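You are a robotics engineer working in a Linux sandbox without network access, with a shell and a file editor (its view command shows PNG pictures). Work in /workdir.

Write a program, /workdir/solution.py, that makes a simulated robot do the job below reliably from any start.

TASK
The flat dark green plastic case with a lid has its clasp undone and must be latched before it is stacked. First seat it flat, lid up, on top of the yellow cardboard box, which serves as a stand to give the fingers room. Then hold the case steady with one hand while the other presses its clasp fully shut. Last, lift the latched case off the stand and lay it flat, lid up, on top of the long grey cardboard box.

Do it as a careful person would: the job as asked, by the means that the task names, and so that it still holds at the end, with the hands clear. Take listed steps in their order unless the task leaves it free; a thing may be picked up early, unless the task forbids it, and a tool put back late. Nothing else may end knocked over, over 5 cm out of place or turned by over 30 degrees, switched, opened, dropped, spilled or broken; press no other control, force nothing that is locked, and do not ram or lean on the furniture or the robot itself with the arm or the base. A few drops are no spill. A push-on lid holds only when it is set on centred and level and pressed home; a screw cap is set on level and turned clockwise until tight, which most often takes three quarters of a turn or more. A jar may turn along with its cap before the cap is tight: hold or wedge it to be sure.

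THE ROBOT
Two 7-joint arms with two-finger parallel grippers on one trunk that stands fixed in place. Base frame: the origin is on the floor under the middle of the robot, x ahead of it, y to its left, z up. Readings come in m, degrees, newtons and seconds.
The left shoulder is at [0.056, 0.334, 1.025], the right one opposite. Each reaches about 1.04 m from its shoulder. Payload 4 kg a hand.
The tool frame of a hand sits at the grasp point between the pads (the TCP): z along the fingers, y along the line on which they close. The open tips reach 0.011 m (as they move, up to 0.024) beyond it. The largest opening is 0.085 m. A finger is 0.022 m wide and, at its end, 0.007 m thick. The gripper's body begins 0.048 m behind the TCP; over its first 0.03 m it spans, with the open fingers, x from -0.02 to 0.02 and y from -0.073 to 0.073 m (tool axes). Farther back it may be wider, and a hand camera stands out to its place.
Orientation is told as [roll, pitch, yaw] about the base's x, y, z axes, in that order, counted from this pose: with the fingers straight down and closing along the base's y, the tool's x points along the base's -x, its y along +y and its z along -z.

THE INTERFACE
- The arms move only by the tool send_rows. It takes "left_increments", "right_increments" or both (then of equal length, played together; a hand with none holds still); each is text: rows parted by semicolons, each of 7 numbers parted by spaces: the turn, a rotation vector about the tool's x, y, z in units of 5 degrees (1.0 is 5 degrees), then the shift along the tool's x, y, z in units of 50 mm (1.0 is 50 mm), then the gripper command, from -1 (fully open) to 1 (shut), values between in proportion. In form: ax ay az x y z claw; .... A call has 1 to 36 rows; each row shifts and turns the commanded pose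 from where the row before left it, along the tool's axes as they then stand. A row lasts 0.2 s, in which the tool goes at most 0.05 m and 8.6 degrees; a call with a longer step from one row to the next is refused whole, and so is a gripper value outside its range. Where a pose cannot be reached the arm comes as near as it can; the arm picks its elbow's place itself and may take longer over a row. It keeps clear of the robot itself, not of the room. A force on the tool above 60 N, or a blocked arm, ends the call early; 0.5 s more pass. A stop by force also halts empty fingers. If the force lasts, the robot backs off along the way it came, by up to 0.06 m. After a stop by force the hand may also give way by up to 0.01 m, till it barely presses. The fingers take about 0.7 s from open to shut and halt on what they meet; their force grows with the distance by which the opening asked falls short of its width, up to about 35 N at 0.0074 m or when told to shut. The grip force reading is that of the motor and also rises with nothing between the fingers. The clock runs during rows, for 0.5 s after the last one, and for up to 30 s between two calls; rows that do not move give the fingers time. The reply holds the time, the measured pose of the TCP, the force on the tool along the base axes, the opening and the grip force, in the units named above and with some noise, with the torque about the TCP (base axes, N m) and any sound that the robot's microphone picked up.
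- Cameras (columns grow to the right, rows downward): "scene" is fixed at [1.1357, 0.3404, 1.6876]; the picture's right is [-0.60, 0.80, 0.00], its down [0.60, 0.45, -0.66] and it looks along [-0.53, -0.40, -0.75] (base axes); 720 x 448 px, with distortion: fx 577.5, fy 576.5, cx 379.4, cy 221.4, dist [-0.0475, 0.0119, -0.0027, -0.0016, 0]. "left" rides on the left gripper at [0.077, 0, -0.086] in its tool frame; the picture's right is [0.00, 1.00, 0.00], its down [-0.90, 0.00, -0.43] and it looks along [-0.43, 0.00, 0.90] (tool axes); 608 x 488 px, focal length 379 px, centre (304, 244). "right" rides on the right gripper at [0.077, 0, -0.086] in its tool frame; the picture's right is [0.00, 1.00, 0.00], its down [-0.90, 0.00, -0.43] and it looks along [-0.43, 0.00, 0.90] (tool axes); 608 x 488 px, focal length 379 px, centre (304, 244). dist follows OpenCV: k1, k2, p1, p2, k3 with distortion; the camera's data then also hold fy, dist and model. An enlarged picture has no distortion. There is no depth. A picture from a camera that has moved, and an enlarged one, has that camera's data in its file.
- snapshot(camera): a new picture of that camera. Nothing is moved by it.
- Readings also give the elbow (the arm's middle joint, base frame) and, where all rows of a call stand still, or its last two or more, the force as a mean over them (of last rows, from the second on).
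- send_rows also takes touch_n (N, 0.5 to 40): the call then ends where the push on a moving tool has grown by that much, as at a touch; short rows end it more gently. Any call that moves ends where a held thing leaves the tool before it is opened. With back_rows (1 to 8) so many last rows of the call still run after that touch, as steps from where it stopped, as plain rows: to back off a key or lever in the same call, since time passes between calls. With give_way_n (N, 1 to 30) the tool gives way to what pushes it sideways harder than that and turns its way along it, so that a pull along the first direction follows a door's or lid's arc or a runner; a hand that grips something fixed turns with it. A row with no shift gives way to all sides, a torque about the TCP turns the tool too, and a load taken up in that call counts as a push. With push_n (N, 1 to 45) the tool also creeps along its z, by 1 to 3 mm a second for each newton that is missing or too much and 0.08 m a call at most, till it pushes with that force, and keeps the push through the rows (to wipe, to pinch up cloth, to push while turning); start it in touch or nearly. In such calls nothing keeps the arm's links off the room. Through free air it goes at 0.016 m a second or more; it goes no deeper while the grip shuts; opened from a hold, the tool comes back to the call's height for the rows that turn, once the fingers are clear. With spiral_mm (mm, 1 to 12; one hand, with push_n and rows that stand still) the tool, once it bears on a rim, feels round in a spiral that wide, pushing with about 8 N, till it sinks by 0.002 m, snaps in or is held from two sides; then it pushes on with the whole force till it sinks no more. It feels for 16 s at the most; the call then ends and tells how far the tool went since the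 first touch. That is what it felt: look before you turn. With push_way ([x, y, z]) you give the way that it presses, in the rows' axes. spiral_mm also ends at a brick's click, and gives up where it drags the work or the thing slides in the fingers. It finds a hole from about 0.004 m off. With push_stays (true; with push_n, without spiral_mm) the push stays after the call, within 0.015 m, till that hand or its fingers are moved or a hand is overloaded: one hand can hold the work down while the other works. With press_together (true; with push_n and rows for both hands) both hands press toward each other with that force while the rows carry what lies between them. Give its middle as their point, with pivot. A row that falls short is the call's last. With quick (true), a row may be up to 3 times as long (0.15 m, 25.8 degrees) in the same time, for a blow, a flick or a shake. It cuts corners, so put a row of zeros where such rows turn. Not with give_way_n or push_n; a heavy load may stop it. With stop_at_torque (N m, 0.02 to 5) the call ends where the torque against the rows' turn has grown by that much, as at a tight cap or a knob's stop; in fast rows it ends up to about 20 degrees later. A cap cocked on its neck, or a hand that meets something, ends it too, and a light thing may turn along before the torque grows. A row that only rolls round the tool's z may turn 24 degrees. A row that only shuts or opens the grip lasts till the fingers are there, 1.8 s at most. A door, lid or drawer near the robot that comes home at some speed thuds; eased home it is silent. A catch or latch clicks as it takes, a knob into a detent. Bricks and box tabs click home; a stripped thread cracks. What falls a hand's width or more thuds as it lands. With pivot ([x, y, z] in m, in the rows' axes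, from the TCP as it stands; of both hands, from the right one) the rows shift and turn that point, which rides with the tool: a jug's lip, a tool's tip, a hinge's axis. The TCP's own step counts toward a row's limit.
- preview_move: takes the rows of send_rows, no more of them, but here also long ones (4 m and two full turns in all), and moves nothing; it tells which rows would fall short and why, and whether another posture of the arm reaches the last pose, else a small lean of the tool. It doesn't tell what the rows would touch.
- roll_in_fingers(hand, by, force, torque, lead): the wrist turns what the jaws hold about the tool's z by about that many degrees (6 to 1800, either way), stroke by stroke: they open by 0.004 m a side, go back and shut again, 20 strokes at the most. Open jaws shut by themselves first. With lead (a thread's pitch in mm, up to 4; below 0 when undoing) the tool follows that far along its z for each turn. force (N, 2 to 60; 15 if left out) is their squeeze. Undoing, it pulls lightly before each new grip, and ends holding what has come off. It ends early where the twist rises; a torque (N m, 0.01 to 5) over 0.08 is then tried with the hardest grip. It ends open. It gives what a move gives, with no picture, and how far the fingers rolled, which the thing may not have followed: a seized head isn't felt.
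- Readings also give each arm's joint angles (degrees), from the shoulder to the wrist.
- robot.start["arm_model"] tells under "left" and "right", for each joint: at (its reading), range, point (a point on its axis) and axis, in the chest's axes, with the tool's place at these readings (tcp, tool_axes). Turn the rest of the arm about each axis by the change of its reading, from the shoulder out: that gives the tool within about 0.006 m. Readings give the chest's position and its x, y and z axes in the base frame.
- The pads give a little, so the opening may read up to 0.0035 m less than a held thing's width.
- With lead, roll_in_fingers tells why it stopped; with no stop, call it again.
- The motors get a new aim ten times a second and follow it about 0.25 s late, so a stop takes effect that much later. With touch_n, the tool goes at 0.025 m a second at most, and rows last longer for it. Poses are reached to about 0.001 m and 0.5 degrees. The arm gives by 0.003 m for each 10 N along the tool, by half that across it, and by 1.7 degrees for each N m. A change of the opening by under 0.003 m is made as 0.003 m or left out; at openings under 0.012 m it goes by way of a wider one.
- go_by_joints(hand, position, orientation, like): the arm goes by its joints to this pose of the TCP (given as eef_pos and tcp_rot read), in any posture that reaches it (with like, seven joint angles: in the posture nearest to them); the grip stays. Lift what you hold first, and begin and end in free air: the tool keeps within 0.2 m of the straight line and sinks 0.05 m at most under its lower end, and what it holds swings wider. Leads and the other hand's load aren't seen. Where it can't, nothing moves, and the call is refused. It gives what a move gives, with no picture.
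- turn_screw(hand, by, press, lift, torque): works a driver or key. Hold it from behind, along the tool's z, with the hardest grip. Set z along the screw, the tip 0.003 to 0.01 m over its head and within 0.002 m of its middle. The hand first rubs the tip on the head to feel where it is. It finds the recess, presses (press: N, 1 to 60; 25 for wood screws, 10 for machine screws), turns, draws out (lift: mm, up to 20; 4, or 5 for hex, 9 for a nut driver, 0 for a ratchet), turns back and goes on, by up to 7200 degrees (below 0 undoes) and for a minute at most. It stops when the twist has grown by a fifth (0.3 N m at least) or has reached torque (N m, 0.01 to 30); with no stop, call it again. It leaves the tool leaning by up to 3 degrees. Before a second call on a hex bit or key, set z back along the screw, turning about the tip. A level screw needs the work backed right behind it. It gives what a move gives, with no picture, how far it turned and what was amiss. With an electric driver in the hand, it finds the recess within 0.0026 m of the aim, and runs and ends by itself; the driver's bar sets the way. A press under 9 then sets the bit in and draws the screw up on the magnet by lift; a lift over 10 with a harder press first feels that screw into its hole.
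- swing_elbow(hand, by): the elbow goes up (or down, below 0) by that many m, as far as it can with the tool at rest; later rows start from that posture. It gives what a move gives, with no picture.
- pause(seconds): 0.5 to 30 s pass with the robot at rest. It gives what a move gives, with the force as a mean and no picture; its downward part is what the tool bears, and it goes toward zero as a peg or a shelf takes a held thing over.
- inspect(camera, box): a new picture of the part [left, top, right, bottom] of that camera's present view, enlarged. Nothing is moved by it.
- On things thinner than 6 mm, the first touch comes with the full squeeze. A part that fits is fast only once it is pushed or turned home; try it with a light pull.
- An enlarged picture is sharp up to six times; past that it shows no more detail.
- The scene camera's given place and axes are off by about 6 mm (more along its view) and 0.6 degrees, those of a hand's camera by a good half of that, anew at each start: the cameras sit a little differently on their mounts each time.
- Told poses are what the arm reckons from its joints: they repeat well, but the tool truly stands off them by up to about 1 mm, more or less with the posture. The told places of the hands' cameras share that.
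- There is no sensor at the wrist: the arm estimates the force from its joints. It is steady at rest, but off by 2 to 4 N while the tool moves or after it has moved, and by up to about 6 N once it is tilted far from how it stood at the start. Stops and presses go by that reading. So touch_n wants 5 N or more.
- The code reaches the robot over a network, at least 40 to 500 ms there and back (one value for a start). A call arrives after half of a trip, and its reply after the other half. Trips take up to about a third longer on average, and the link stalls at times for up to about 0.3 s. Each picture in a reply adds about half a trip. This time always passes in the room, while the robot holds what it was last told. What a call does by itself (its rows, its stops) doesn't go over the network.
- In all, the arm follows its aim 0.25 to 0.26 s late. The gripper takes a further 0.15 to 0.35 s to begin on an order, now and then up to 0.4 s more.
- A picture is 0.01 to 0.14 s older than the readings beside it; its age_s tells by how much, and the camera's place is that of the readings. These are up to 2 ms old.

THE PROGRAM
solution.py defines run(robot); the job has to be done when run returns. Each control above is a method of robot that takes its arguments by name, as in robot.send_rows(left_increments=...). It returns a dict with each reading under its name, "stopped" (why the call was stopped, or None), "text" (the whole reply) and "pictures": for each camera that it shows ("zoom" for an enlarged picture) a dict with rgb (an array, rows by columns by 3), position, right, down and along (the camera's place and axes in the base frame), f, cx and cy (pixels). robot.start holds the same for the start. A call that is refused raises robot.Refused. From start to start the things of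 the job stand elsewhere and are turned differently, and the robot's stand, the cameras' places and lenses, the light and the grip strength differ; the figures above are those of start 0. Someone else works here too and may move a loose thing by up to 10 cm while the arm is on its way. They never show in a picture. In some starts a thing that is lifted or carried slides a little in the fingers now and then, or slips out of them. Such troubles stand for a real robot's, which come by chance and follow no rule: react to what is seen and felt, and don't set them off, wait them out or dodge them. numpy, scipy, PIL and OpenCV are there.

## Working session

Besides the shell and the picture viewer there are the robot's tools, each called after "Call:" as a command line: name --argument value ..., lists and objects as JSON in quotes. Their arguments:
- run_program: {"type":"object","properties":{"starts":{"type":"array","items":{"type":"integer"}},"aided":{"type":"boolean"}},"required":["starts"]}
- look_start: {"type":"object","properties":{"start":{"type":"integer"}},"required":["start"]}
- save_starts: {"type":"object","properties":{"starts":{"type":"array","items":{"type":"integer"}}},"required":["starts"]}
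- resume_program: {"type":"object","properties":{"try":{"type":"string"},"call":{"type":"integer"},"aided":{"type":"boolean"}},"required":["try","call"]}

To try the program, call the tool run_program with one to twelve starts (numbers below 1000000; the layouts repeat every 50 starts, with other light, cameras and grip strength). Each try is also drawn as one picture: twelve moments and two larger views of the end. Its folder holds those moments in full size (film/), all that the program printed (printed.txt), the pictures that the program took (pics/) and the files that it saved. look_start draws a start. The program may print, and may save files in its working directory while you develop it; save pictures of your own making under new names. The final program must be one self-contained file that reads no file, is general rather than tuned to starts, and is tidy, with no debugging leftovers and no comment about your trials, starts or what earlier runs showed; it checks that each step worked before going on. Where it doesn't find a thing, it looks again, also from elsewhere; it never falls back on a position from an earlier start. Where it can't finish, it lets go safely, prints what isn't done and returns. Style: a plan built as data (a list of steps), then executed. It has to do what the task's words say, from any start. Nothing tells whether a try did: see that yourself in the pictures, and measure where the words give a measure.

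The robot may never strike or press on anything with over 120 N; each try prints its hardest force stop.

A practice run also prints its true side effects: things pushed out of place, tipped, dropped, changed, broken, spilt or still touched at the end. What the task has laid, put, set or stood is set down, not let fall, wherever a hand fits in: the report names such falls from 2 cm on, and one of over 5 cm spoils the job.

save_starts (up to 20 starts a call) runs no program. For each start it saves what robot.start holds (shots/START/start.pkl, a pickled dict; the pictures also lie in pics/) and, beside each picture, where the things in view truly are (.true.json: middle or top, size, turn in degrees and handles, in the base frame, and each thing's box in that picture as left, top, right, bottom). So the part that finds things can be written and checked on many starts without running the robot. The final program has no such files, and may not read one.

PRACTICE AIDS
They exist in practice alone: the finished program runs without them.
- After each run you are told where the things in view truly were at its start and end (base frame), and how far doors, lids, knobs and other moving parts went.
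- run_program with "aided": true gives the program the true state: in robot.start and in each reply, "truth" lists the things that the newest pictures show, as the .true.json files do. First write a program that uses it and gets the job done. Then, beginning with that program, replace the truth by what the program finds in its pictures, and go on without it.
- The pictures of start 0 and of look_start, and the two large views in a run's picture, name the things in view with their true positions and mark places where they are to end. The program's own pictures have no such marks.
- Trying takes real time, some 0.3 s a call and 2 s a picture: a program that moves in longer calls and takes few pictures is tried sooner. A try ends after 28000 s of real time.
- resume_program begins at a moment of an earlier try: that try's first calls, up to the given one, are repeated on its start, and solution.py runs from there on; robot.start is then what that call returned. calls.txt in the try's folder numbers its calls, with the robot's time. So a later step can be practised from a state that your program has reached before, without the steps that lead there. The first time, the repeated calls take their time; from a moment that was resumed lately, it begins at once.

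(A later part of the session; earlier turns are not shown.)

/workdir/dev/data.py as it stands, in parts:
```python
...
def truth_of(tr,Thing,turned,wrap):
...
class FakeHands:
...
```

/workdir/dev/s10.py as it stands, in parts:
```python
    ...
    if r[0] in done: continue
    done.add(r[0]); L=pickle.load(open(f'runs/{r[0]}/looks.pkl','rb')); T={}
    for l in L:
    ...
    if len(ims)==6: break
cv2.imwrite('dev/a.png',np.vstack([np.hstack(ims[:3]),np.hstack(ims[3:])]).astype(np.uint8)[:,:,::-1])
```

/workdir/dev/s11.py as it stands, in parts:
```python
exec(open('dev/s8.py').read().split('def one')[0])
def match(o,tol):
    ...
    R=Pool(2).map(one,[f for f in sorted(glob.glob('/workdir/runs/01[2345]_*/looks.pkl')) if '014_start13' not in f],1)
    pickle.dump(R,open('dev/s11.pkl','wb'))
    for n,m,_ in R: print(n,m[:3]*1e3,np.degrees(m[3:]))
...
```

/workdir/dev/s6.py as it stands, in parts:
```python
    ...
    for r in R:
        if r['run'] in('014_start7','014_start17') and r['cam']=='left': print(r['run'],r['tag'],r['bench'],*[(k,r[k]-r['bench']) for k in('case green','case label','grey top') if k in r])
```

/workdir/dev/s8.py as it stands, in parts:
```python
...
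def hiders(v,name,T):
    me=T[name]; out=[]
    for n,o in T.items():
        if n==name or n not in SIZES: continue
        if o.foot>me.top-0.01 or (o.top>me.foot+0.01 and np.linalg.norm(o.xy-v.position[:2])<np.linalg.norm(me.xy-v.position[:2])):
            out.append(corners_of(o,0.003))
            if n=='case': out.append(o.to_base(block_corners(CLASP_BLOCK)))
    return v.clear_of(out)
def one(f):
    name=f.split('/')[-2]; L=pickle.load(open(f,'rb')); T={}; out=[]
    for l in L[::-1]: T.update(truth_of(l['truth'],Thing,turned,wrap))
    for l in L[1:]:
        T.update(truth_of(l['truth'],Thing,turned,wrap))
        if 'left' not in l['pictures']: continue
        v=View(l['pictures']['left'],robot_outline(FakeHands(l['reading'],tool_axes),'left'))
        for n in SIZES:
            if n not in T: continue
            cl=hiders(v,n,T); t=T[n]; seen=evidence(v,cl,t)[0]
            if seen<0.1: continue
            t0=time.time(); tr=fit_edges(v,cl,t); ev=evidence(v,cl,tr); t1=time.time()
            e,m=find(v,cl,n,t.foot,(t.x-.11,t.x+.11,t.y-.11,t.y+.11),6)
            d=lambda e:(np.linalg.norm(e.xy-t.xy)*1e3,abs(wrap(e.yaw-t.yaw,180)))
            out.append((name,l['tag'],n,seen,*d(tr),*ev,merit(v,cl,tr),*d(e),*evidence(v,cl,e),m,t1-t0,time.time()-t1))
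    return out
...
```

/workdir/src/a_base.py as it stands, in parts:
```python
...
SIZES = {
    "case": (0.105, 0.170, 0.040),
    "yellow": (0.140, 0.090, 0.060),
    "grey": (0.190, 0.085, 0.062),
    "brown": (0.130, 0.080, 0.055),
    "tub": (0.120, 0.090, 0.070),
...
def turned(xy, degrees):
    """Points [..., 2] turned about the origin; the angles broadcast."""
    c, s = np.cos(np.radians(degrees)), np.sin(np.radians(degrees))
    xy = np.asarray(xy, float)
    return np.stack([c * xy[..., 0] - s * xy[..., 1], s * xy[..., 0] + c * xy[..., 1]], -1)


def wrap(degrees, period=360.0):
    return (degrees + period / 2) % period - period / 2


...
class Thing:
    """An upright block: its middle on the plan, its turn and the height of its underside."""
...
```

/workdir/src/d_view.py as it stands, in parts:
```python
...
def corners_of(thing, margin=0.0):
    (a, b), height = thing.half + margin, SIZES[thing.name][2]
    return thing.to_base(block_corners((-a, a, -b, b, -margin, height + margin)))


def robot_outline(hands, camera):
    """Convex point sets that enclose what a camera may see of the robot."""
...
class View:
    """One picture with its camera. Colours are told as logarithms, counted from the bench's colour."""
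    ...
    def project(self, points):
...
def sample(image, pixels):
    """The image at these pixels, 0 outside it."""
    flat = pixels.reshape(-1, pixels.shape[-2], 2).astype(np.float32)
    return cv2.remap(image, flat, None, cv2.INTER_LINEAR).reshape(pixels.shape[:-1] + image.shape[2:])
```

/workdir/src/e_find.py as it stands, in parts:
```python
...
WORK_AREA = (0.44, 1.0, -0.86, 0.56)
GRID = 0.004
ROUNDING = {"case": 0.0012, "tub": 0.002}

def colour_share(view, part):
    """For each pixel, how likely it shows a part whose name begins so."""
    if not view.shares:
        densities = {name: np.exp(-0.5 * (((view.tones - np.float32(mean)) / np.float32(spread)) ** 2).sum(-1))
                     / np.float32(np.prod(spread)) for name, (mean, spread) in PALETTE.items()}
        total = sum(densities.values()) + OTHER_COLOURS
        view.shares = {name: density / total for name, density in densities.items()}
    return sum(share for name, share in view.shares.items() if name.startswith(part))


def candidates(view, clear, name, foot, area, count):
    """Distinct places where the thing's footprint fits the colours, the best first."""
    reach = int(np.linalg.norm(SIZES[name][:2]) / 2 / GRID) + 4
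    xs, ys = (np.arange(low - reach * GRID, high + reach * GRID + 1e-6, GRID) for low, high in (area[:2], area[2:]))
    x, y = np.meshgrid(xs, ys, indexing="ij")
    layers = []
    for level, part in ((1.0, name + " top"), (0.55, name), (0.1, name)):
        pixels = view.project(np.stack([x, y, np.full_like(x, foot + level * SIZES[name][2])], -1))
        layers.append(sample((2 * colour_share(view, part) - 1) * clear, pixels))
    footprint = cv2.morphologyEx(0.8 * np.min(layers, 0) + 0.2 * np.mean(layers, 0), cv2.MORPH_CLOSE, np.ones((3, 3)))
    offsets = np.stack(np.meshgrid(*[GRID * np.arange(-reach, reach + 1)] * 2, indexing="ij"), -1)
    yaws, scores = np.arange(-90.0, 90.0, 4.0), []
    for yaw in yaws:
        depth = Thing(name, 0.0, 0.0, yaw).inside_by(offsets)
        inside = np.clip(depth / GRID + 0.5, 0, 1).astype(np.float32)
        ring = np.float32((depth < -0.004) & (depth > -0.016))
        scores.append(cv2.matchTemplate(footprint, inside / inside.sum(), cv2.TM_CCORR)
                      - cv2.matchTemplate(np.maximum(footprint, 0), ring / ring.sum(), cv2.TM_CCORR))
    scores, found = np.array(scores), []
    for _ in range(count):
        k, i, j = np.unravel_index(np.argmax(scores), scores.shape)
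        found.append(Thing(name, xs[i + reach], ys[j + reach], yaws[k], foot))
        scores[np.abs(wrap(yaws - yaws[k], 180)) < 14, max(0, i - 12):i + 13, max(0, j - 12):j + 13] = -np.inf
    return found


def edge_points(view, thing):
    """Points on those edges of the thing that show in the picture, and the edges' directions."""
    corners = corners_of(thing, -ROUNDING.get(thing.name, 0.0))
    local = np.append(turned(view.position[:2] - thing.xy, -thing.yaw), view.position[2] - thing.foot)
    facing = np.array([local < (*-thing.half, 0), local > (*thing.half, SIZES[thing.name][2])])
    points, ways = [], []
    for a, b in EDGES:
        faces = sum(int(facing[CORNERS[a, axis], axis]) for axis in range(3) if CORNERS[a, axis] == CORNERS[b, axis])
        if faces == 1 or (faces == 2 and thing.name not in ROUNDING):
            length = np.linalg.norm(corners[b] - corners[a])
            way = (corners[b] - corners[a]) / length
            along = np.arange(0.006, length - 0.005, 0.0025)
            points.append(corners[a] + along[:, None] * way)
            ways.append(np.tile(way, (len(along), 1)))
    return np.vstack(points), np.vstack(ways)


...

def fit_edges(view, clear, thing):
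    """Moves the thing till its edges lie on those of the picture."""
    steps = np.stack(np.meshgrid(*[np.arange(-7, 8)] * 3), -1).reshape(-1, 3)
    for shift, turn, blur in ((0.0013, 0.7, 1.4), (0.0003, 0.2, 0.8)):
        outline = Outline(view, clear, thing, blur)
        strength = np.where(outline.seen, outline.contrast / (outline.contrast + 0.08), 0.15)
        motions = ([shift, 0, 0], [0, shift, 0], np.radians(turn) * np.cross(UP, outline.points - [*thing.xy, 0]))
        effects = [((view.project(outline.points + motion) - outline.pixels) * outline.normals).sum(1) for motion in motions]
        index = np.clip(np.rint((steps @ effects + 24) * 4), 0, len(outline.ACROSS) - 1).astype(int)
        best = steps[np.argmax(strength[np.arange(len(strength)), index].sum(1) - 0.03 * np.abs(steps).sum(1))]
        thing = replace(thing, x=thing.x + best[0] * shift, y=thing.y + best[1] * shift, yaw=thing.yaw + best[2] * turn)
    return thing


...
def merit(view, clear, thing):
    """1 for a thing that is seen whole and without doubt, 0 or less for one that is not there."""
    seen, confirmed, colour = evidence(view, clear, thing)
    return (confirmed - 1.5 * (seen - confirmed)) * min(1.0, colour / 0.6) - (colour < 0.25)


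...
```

```bash
cd /workdir && python - <<'E'
import pickle,numpy as np,glob,json
np.set_printoptions(suppress=True,precision=2,linewidth=220)
R=pickle.load(open('dev/s8.pkl','rb'))
for n in('case','yellow','grey','brown','tub'):
    S=[r for r in R if r[2]==n]; a=np.array([r[3:] for r in S]); wrong=(a[:,7]>20)|(a[:,8]>9); ag=a[:,10]/a[:,9].clip(.01)
    print(n,len(S),'wrong',wrong.sum(), 'wrong with true seen>.5',(wrong&(a[:,0]>.5)).sum())
    for r,x,g in sorted([(r,x,g) for r,x,g,w in zip(S,a,ag,wrong) if w and x[9]>.28 and g>.72],key=lambda z:-z[1][12])[:7]: print('   ',r[:2],'err',x[7:9],'seen/agree/col',x[9].round(2),g.round(2),x[11].round(2))
    ok=~wrong&(a[:,9]>.45); print('   right agree pct',np.percentile(ag[ok],[0,1,5,20]),'col',np.percentile(a[ok,11],[0,1,5,20]))
print({k:sum('dist' in json.load(open(f)) for f in glob.glob(f'shots/*/pics/000_{k}.json')) for k in('left','right','scene')})
E
```

```text
case 468 wrong 6 wrong with true seen>.5 0
    ('012_start6', 'survey') err [51.34 89.8 ] seen/agree/col 0.38 0.96 0.92
    ('013_start55', 'survey') err [46.15 89.7 ] seen/agree/col 0.34 0.99 0.98
    ('014_start15', 'yellow-target') err [49.27 88.3 ] seen/agree/col 0.43 0.91 0.85
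   right agree pct [0.54 0.58 0.68 0.85] col [0.77 0.87 0.92 0.96]
yellow 440 wrong 42 wrong with true seen>.5 11
    ('015_start13', 'grey-target') err [38.33 89.4 ] seen/agree/col 0.31 1.0 0.98
    ('014_start9', 'grey-target') err [33.47 89.6 ] seen/agree/col 0.3 1.01 0.97
    ('013_start9', 'grey-down') err [33.79 89.7 ] seen/agree/col 0.29 1.0 0.97
    ('014_start19', 'grey-target') err [33.68 90.  ] seen/agree/col 0.29 1.0 0.97
    ('013_start9', 'grey-over') err [33.27 89.7 ] seen/agree/col 0.29 0.98 0.97
    ('013_start9', 'grey-over') err [33.27 89.7 ] seen/agree/col 0.29 0.96 0.97
    ('012_start2', 'yellow-over') err [25.17  0.5 ] seen/agree/col 0.37 0.83 0.95
   right agree pct [0.71 0.8  0.9  0.96] col [0.84 0.89 0.92 0.96]
grey 472 wrong 21 wrong with true seen>.5 10
    ('015_start16', 'calC') err [26.98  0.1 ] seen/agree/col 0.5 1.02 0.92
    ('015_start13', 'calC') err [35.42  0.5 ] seen/agree/col 0.6 0.83 0.93
   right agree pct [0.59 0.82 0.9  0.96] col [0.76 0.8  0.85 0.9 ]
brown 264 wrong 62 wrong with true seen>.5 13
    ('013_start11', 'survey') err [37.98 89.1 ] seen/agree/col 0.36 1.03 0.9
    ('013_start9', 'survey') err [32.77 89.9 ] seen/agree/col 0.36 1.0 0.91
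    ('012_start3', 'survey') err [35.55 89.7 ] seen/agree/col 0.39 0.96 0.74
    ('013_start54', 'survey') err [32.42 89.7 ] seen/agree/col 0.38 0.98 0.96
    ('012_start4', 'survey') err [34.3 89.6] seen/agree/col 0.38 0.96 0.94
    ('014_start15', 'yellow-target') err [97.22  1.7 ] seen/agree/col 0.67 0.8 0.82
    ('013_start52', 'pressed') err [29.85 89.7 ] seen/agree/col 0.29 1.01 0.94
   right agree pct [0.87 0.89 0.93 0.95] col [0.71 0.73 0.77 0.88]
tub 358 wrong 48 wrong with true seen>.5 10
    ('014_start16', 'survey') err [21.95  3.2 ] seen/agree/col 1.0 1.0 0.87
    ('014_start8', 'survey') err [25.51  2.7 ] seen/agree/col 0.98 1.01 0.91
    ('015_start28', 'survey') err [20.49  8.  ] seen/agree/col 0.87 0.95 0.87
    ('015_start14', 'survey') err [22.07  5.9 ] seen/agree/col 0.95 0.9 0.86
    ('013_start54', 'hold-before') err [ 8.61 13.7 ] seen/agree/col 1.0 0.88 0.79
    ('013_start54', 'yellow-free') err [ 9.62 13.9 ] seen/agree/col 1.0 0.85 0.79
    ('013_start54', 'yellow-over') err [10.02 13.5 ] seen/agree/col 1.0 0.85 0.79
   right agree pct [0.78 0.81 0.83 0.88] col [0.75 0.75 0.76 0.79]
{'left': 0, 'right': 0, 'scene': 30}
```

```bash
cd /workdir && cat > dev/s12.py <<'E'
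exec(open('dev/s8.py').read().split('def one')[0])
import inspect,collections
R=pickle.load(open('dev/s8.pkl','rb'))
bad=[r for r in R if r[2]!='tub' and r[3]>.45 and (r[10]>20 or r[11]>9)]
import random; random.seed(0); good=random.sample([r for r in R if r[2]!='tub' and .45<r[3]<.7 and r not in bad],40)
def load(r):
    L=pickle.load(open(f'runs/{r[0]}/looks.pkl','rb')); T={}
    for l in L[::-1]: T.update(truth_of(l['truth'],Thing,turned,wrap))
    for l in L:
        T.update(truth_of(l['truth'],Thing,turned,wrap))
        if l['tag']==r[1] and 'left' in l['pictures']: break
    v=View(l['pictures']['left'],robot_outline(FakeHands(l['reading'],tool_axes),'left'),MM[r[0]]); return v,hiders(v,r[2],T),T[r[2]]
MM={n:m for n,m,_ in pickle.load(open('dev/s11.pkl','rb'))}
src=open('src/e_find.py').read(); src=src[src.index('def candidates'):src.index('def edge_points')]
V={'base':src,
 'any':src.replace('(1.0, name + " top")','(1.0, name)'),
 'any-soft':src.replace('(1.0, name + " top")','(1.0, name)').replace('(2 * colour_share(view, part) - 1)','(1.5 * colour_share(view, part) - 0.5)'),
 'any-soft-mean':src.replace('(1.0, name + " top")','(1.0, name)').replace('(2 * colour_share(view, part) - 1)','(1.5 * colour_share(view, part) - 0.5)').replace('0.8 * np.min(layers, 0) + 0.2 * np.mean','0.5 * np.min(layers, 0) + 0.5 * np.mean'),
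 'any-mean':src.replace('(1.0, name + " top")','(1.0, name)').replace('0.8 * np.min(layers, 0) + 0.2 * np.mean','0.5 * np.min(layers, 0) + 0.5 * np.mean'),
}
def one(r):
    v,cl,t=load(r); out=[]
    for k,s in V.items():
        exec(s,globals()); c=candidates(v,cl,t.name,t.foot,(t.x-.11,t.x+.11,t.y-.11,t.y+.11),8)
        ok=[i for i,e in enumerate(c) if np.abs(e.xy-t.xy).max()<.011 and abs(wrap(e.yaw-t.yaw,180))<6]; out.append(ok[0] if ok else 99)
    return out
for S in(bad,good):
    a=np.array(Pool(2).map(one,S)); print(len(S),list(V),(a<1).sum(0),(a<4).sum(0),(a<8).sum(0))
    if S is bad: print([(r[0][1:],r[1],r[2]) for r,x in zip(S,a) if x.min()>8])
E
time python dev/s12.py
```

```text
38 ['base', 'any', 'any-soft', 'any-soft-mean', 'any-mean'] [ 2 14 16 15 15] [ 5 14 17 18 15] [ 5 14 18 18 16]
[('12_start3', 'case', 'grey'), ('12_start7', 'survey', 'grey'), ('12_start7', 'pick-above', 'grey'), ('14_start14', 'survey', 'brown'), ('14_start14', 'calA', 'brown'), ('14_start14', 'case', 'brown'), ('14_start15', 'survey', 'brown'), ('14_start17', 'survey', 'brown'), ('14_start18', 'calA', 'grey'), ('14_start3', 'calB', 'brown'), ('14_start7', 'case', 'grey'), ('14_start7', 'case', 'brown'), ('15_start13', 'calC', 'grey'), ('15_start13', 'calC', 'brown'), ('15_start14', 'survey', 'brown'), ('15_start14', 'calC', 'brown'), ('15_start14', 'case', 'brown'), ('15_start16', 'calC', 'grey'), ('15_start3', 'calA', 'brown')]
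40 ['base', 'any', 'any-soft', 'any-soft-mean', 'any-mean'] [39 37 33 32 35] [39 37 35 33 35] [39 37 35 33 35]
real	0m14.924s
user	0m25.955s
sys	0m1.563s
```

```bash
cd /workdir && python - <<'E'
s=open('src/e_find.py').read()
s=s.replace('''def fit_edges(view, clear, thing):''','''def fit_edges(view, clear, thing, rough=False):''')
s=s.replace('''    for shift, turn, blur in ((0.0013, 0.7, 1.4), (0.0003, 0.2, 0.8)):''','''    for shift, turn, blur in [(0.0026, 1.2, 2.0)] * rough + [(0.0011, 0.6, 1.3), (0.0003, 0.2, 0.8)]:''')
s=s.replace('''        if faces == 1 or (faces == 2 and thing.name not in ROUNDING):''','''        sharp = thing.name not in ROUNDING
        if (faces == 1 and (sharp or CORNERS[a, 2] == CORNERS[b, 2])) or (faces == 2 and sharp):''')
open('src/e_find.py','w').write(s)
s=open('dev/s12.py').read()
s=s.replace("""        ok=[i for i,e in enumerate(c) if np.abs(e.xy-t.xy).max()<.011 and abs(wrap(e.yaw-t.yaw,180))<6]; out.append(ok[0] if ok else 99)""",
"""        c=[fit_edges(v,cl,e,True) for e in c[:6]]; ms=[merit(v,cl,e) for e in c]
        ok=[i for i,e in enumerate(c) if np.abs(e.xy-t.xy).max()<.006 and abs(wrap(e.yaw-t.yaw,180))<3 and ms[i]>=max(ms)-.03]; out.append(ok[0] if ok else 99)""").replace(""" 'any-soft-mean'""","#").replace(" 'any-mean'","#")
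open('dev/s12.py','w').write(s)
E
time python dev/s12.py
```

```text
38 ['base', 'any', 'any-soft'] [ 4 15 15] [14 20 21] [16 21 23]
[('14_start14', 'survey', 'brown'), ('14_start14', 'calA', 'brown'), ('14_start14', 'case', 'brown'), ('14_start15', 'survey', 'brown'), ('14_start17', 'survey', 'brown'), ('14_start18', 'calA', 'grey'), ('14_start3', 'calB', 'brown'), ('14_start7', 'calB', 'brown'), ('14_start7', 'case', 'grey'), ('14_start7', 'case', 'brown'), ('15_start13', 'calC', 'brown'), ('15_start14', 'survey', 'brown'), ('15_start14', 'calC', 'brown'), ('15_start14', 'case', 'brown'), ('15_start3', 'calA', 'brown')]
40 ['base', 'any', 'any-soft'] [34 37 35] [38 39 39] [40 40 39]
real	1m22.660s
user	2m41.207s
sys	0m2.269s
```

```bash
cd /workdir && python - <<'E'
s=open('src/e_find.py').read()
a=s.index('def candidates'); b=s.index('def edge_points')
s=s[:a]+'''def plan_pixels(view, xs, ys, z):
    x, y = np.meshgrid(xs, ys, indexing="ij")
    return view.project(np.stack([x, y, np.full_like(x, z)], -1))


def footprint_map(view, clear, name, xs, ys, foot):
    """On the plan: 1 where the picture has the thing's colour at all its heights, below 0 where it has another."""
    fit = (2 * colour_share(view, name) - 1) * clear
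    layers = [sample(fit, plan_pixels(view, xs, ys, foot + level * SIZES[name][2])) for level in (1.0, 0.55, 0.1)]
    return cv2.morphologyEx(0.8 * np.min(layers, 0) + 0.2 * np.mean(layers, 0), cv2.MORPH_CLOSE, np.ones((3, 3)))


def edge_map(view, clear, xs, ys, z):
    """On the plan at height z: the picture's edges, as complex numbers of twice the angle of their normal."""
    halves = [np.repeat(values, 2) + np.tile([-GRID / 4, GRID / 4], len(values)) for values in (xs, ys)]
    pixels = plan_pixels(view, *halves, z)
    along_x, along_y = np.gradient(sample(view.tones, pixels), axis=(0, 1))
    edges = ((along_x + 1j * along_y) ** 2).sum(-1)
    edges *= (cv2.erode(sample(clear, pixels), np.ones((3, 3))) > 0.99) / (np.abs(edges) + 0.003)
    return edges.reshape(len(xs), 2, len(ys), 2).mean((1, 3))


def candidates(view, clear, name, foot, area, count):
    """Distinct places where the thing fits the colours and edges of the picture, the best first."""
    reach = int(np.linalg.norm(SIZES[name][:2]) / 2 / GRID) + 4
    xs, ys = (np.arange(low - reach * GRID, high + reach * GRID + 1e-6, GRID) for low, high in (area[:2], area[2:]))
    footprint = footprint_map(view, clear, name, xs, ys, foot)
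    edges = edge_map(view, clear, xs, ys, foot + SIZES[name][2])
    offsets = np.stack(np.meshgrid(*[GRID * np.arange(-reach, reach + 1)] * 2, indexing="ij"), -1)
    yaws, scores = np.arange(-90.0, 90.0, 3.0), []
    for yaw in yaws:
        depths = np.array(SIZES[name][:2]) / 2 - np.abs(turned(offsets, -yaw))
        depth = depths.min(-1)
        inside = np.clip(depth / GRID + 0.5, 0, 1)
        ring = (depth < -0.004) & (depth > -0.016)
        rim = np.clip(1 - np.abs(depth) / GRID, 0, 1) * np.sign(depths[..., 1] - depths[..., 0])
        terms = ((footprint, inside, 1.0), (np.maximum(footprint, 0), ring, -1.0),
                 ((edges * np.exp(-2j * np.radians(yaw))).real, rim, EDGE_WEIGHT))
        scores.append(sum(cv2.matchTemplate(np.float32(field), np.float32(weight * shape / np.abs(shape).sum()), cv2.TM_CCORR)
                          for field, shape, weight in terms))
    scores, found = np.array(scores), []
    for _ in range(count):
        k, i, j = np.unravel_index(np.argmax(scores), scores.shape)
        found.append(Thing(name, xs[i + reach], ys[j + reach], yaws[k], foot))
        scores[np.abs(wrap(yaws - yaws[k], 180)) < 14, max(0, i - 5):i + 6, max(0, j - 5):j + 6] = -np.inf
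    return found


'''+s[b:]
s=s.replace('GRID = 0.004','GRID = 0.004\nEDGE_WEIGHT = 2.0')
open('src/e_find.py','w').write(s)
s=open('dev/s12.py').read()
a=s.index("src=open"); b=s.index("def one")
s=s[:a]+"V={w:f'EDGE_WEIGHT={w}' for w in(1,2,4)}\n"+s[b:]
s=s.replace("fit_edges(v,cl,e,True)","fit_edges(v,cl,e)").replace("c[:6]","c[:4]")
open('dev/s12.py','w').write(s)
E
time python dev/s12.py
```

```text
  File "/workdir/dev/s12.py", line 15
    def one')[0])
           ^
SyntaxError: unterminated string literal (detected at line 15)

real	0m0.041s
user	0m0.027s
sys	0m0.008s
```

```bash
cd /workdir && cat > dev/s12.py <<'E'
exec(open('dev/s8.py').read().split('def '+'one')[0])
R=pickle.load(open('dev/s8.pkl','rb'))
bad=[r for r in R if r[2]!='tub' and r[3]>.45 and (r[10]>20 or r[11]>9)]
import random; random.seed(0); good=random.sample([r for r in R if r[2]!='tub' and .45<r[3]<.7 and r not in bad],40)
def load(r):
    L=pickle.load(open(f'runs/{r[0]}/looks.pkl','rb')); T={}
    for l in L[::-1]: T.update(truth_of(l['truth'],Thing,turned,wrap))
    for l in L:
        T.update(truth_of(l['truth'],Thing,turned,wrap))
        if l['tag']==r[1] and 'left' in l['pictures']: break
    v=View(l['pictures']['left'],robot_outline(FakeHands(l['reading'],tool_axes),'left'),MM[r[0]]); return v,hiders(v,r[2],T),T[r[2]]
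MM={n:m for n,m,_ in pickle.load(open('dev/s11.pkl','rb'))}
V={w:f'EDGE_WEIGHT={w}' for w in(1,2,4)}
def one(r):
    v,cl,t=load(r); out=[]
    for k,s in V.items():
        exec(s,globals()); c=candidates(v,cl,t.name,t.foot,(t.x-.11,t.x+.11,t.y-.11,t.y+.11),4)
        c=[fit_edges(v,cl,e) for e in c]; ms=[merit(v,cl,e) for e in c]
        ok=[i for i,e in enumerate(c) if np.abs(e.xy-t.xy).max()<.006 and abs(wrap(e.yaw-t.yaw,180))<3 and ms[i]>=max(ms)-.03]; out.append(ok[0] if ok else 99)
    return out
for S in(bad,good):
    a=np.array(Pool(2).map(one,S)); print(len(S),list(V),(a<1).sum(0),(a<4).sum(0))
    print([(r[0][1:],r[1],r[2]) for r,x in zip(S,a) if x.min()>8])
E
time python dev/s12.py
```

```text
38 [1, 2, 4] [22 16 15] [26 20 19]
[('14_start14', 'survey', 'brown'), ('14_start14', 'calA', 'brown'), ('14_start15', 'survey', 'brown'), ('14_start17', 'survey', 'brown'), ('14_start18', 'calA', 'grey'), ('14_start7', 'case', 'brown'), ('15_start14', 'survey', 'brown'), ('15_start14', 'case', 'brown')]
40 [1, 2, 4] [39 26 19] [40 32 30]
[]
real	0m49.474s
user	1m35.053s
sys	0m2.474s
```

```bash
cd /workdir && cat > dev/s13.py <<'E'
exec(open('dev/s12.py').read().split('V={')[0])
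ims=[]
for r in [('014_start14','case','brown'),('015_start14','case','brown'),('014_start7','case','brown'),('014_start14','calA','brown'),('014_start18','calA','grey')]:
    v,cl,t=load(r); xs=t.x+GRID*np.arange(-35,36); ys=t.y+GRID*np.arange(-35,36)
    f=footprint_map(v,cl,t.name,xs,ys,t.foot); e=edge_map(v,cl,xs,ys,t.top); rgb=sample(v.rgb,plan_pixels(v,xs,ys,t.top))
    A=[rgb,np.dstack([f.clip(0)*255,f.clip(0)*255,(-f).clip(0)*255]),np.dstack([e.real.clip(0),(-e.real).clip(0),abs(e.imag)])*255]
    A=[cv2.resize(np.float32(a),None,fx=5,fy=5,interpolation=0) for a in A]
    EDGE_WEIGHT=1; C=candidates(v,cl,t.name,t.foot,(t.x-.11,t.x+.11,t.y-.11,t.y+.11),2)
    for a in A[:2]:
        for th,col in((t,(255,255,255)),(C[0],(255,0,0)),(C[1],(0,255,0))):
            p=((corners_of(th)[[0,2,6,4],:2]-[xs[0],ys[0]])/GRID*5+2.5)[:,::-1]; cv2.polylines(a,[np.int32(p)],True,col)
    ims.append(np.vstack(A))
cv2.imwrite('dev/a.png',np.hstack(ims).astype(np.uint8)[:,:,::-1])
E
python dev/s13.py
```

```text
(no output)
```

View /workdir/dev/a.png

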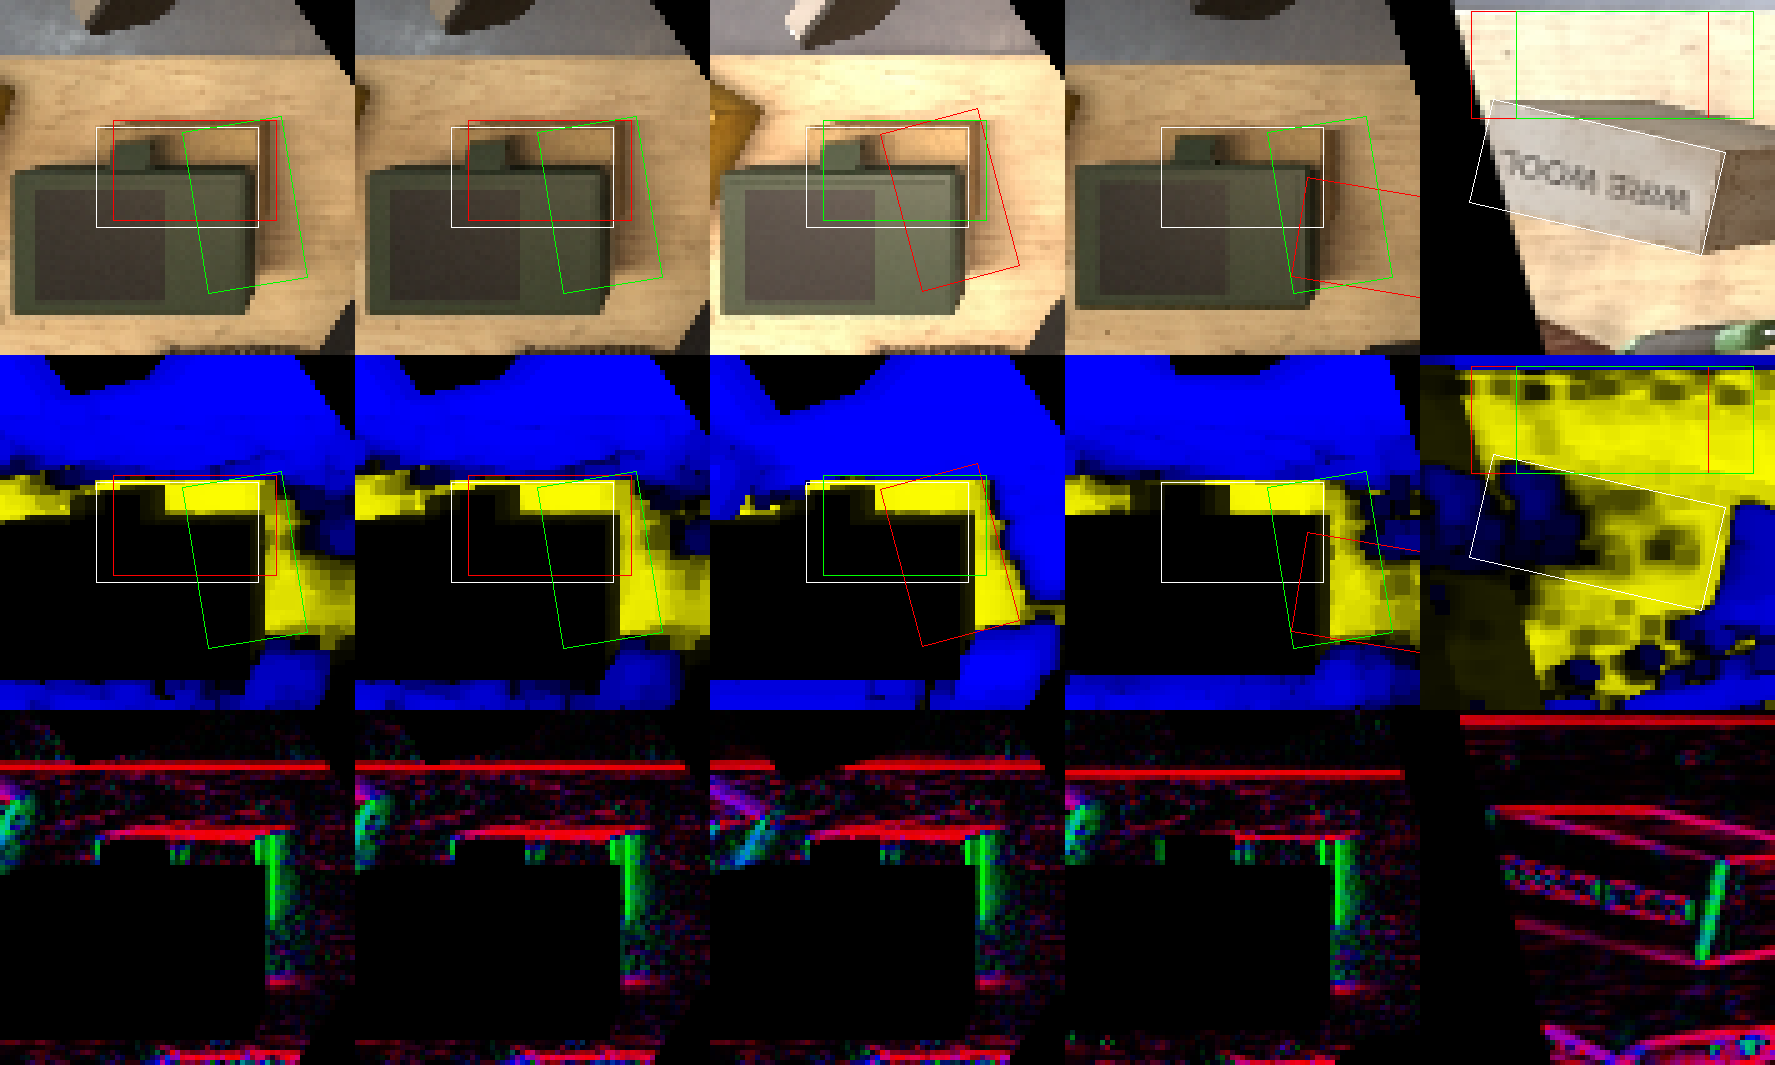

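```bash
cd /workdir && python - <<'E'
s=open('src/e_find.py').read()
s=s.replace('''        total = sum(densities''','''        densities["bench"] += 5000 * (view.rgb[..., 1] > 236)  # burnt out
        total = sum(densities''')
s=s.replace('(np.abs(edges) + 0.003)','(np.abs(edges) + 0.006)')
open('src/e_find.py','w').write(s)
s=open('dev/s12.py').read()
s=s.replace("for w in(1,2,4)","for w in(0,0.5,1)").replace("c=[fit_edges(v,cl,e) for e in c]","c=[fit_edges(v,cl,e,k) for e in c for k in(0,1)]").replace("(a<4).sum(0)","(a<4).sum(0),(a<8).sum(0)")
open('dev/s12.py','w').write(s)
E
time python dev/s12.py
```

```text
38 [0, 0.5, 1] [18 20 20] [21 24 33] [22 26 34]
[('14_start14', 'calA', 'brown'), ('14_start18', 'calA', 'grey'), ('14_start7', 'case', 'grey'), ('15_start14', 'calC', 'brown')]
40 [0, 0.5, 1] [36 36 35] [39 39 40] [39 40 40]
[]
real	1m42.671s
user	3m19.164s
sys	0m3.598s
```

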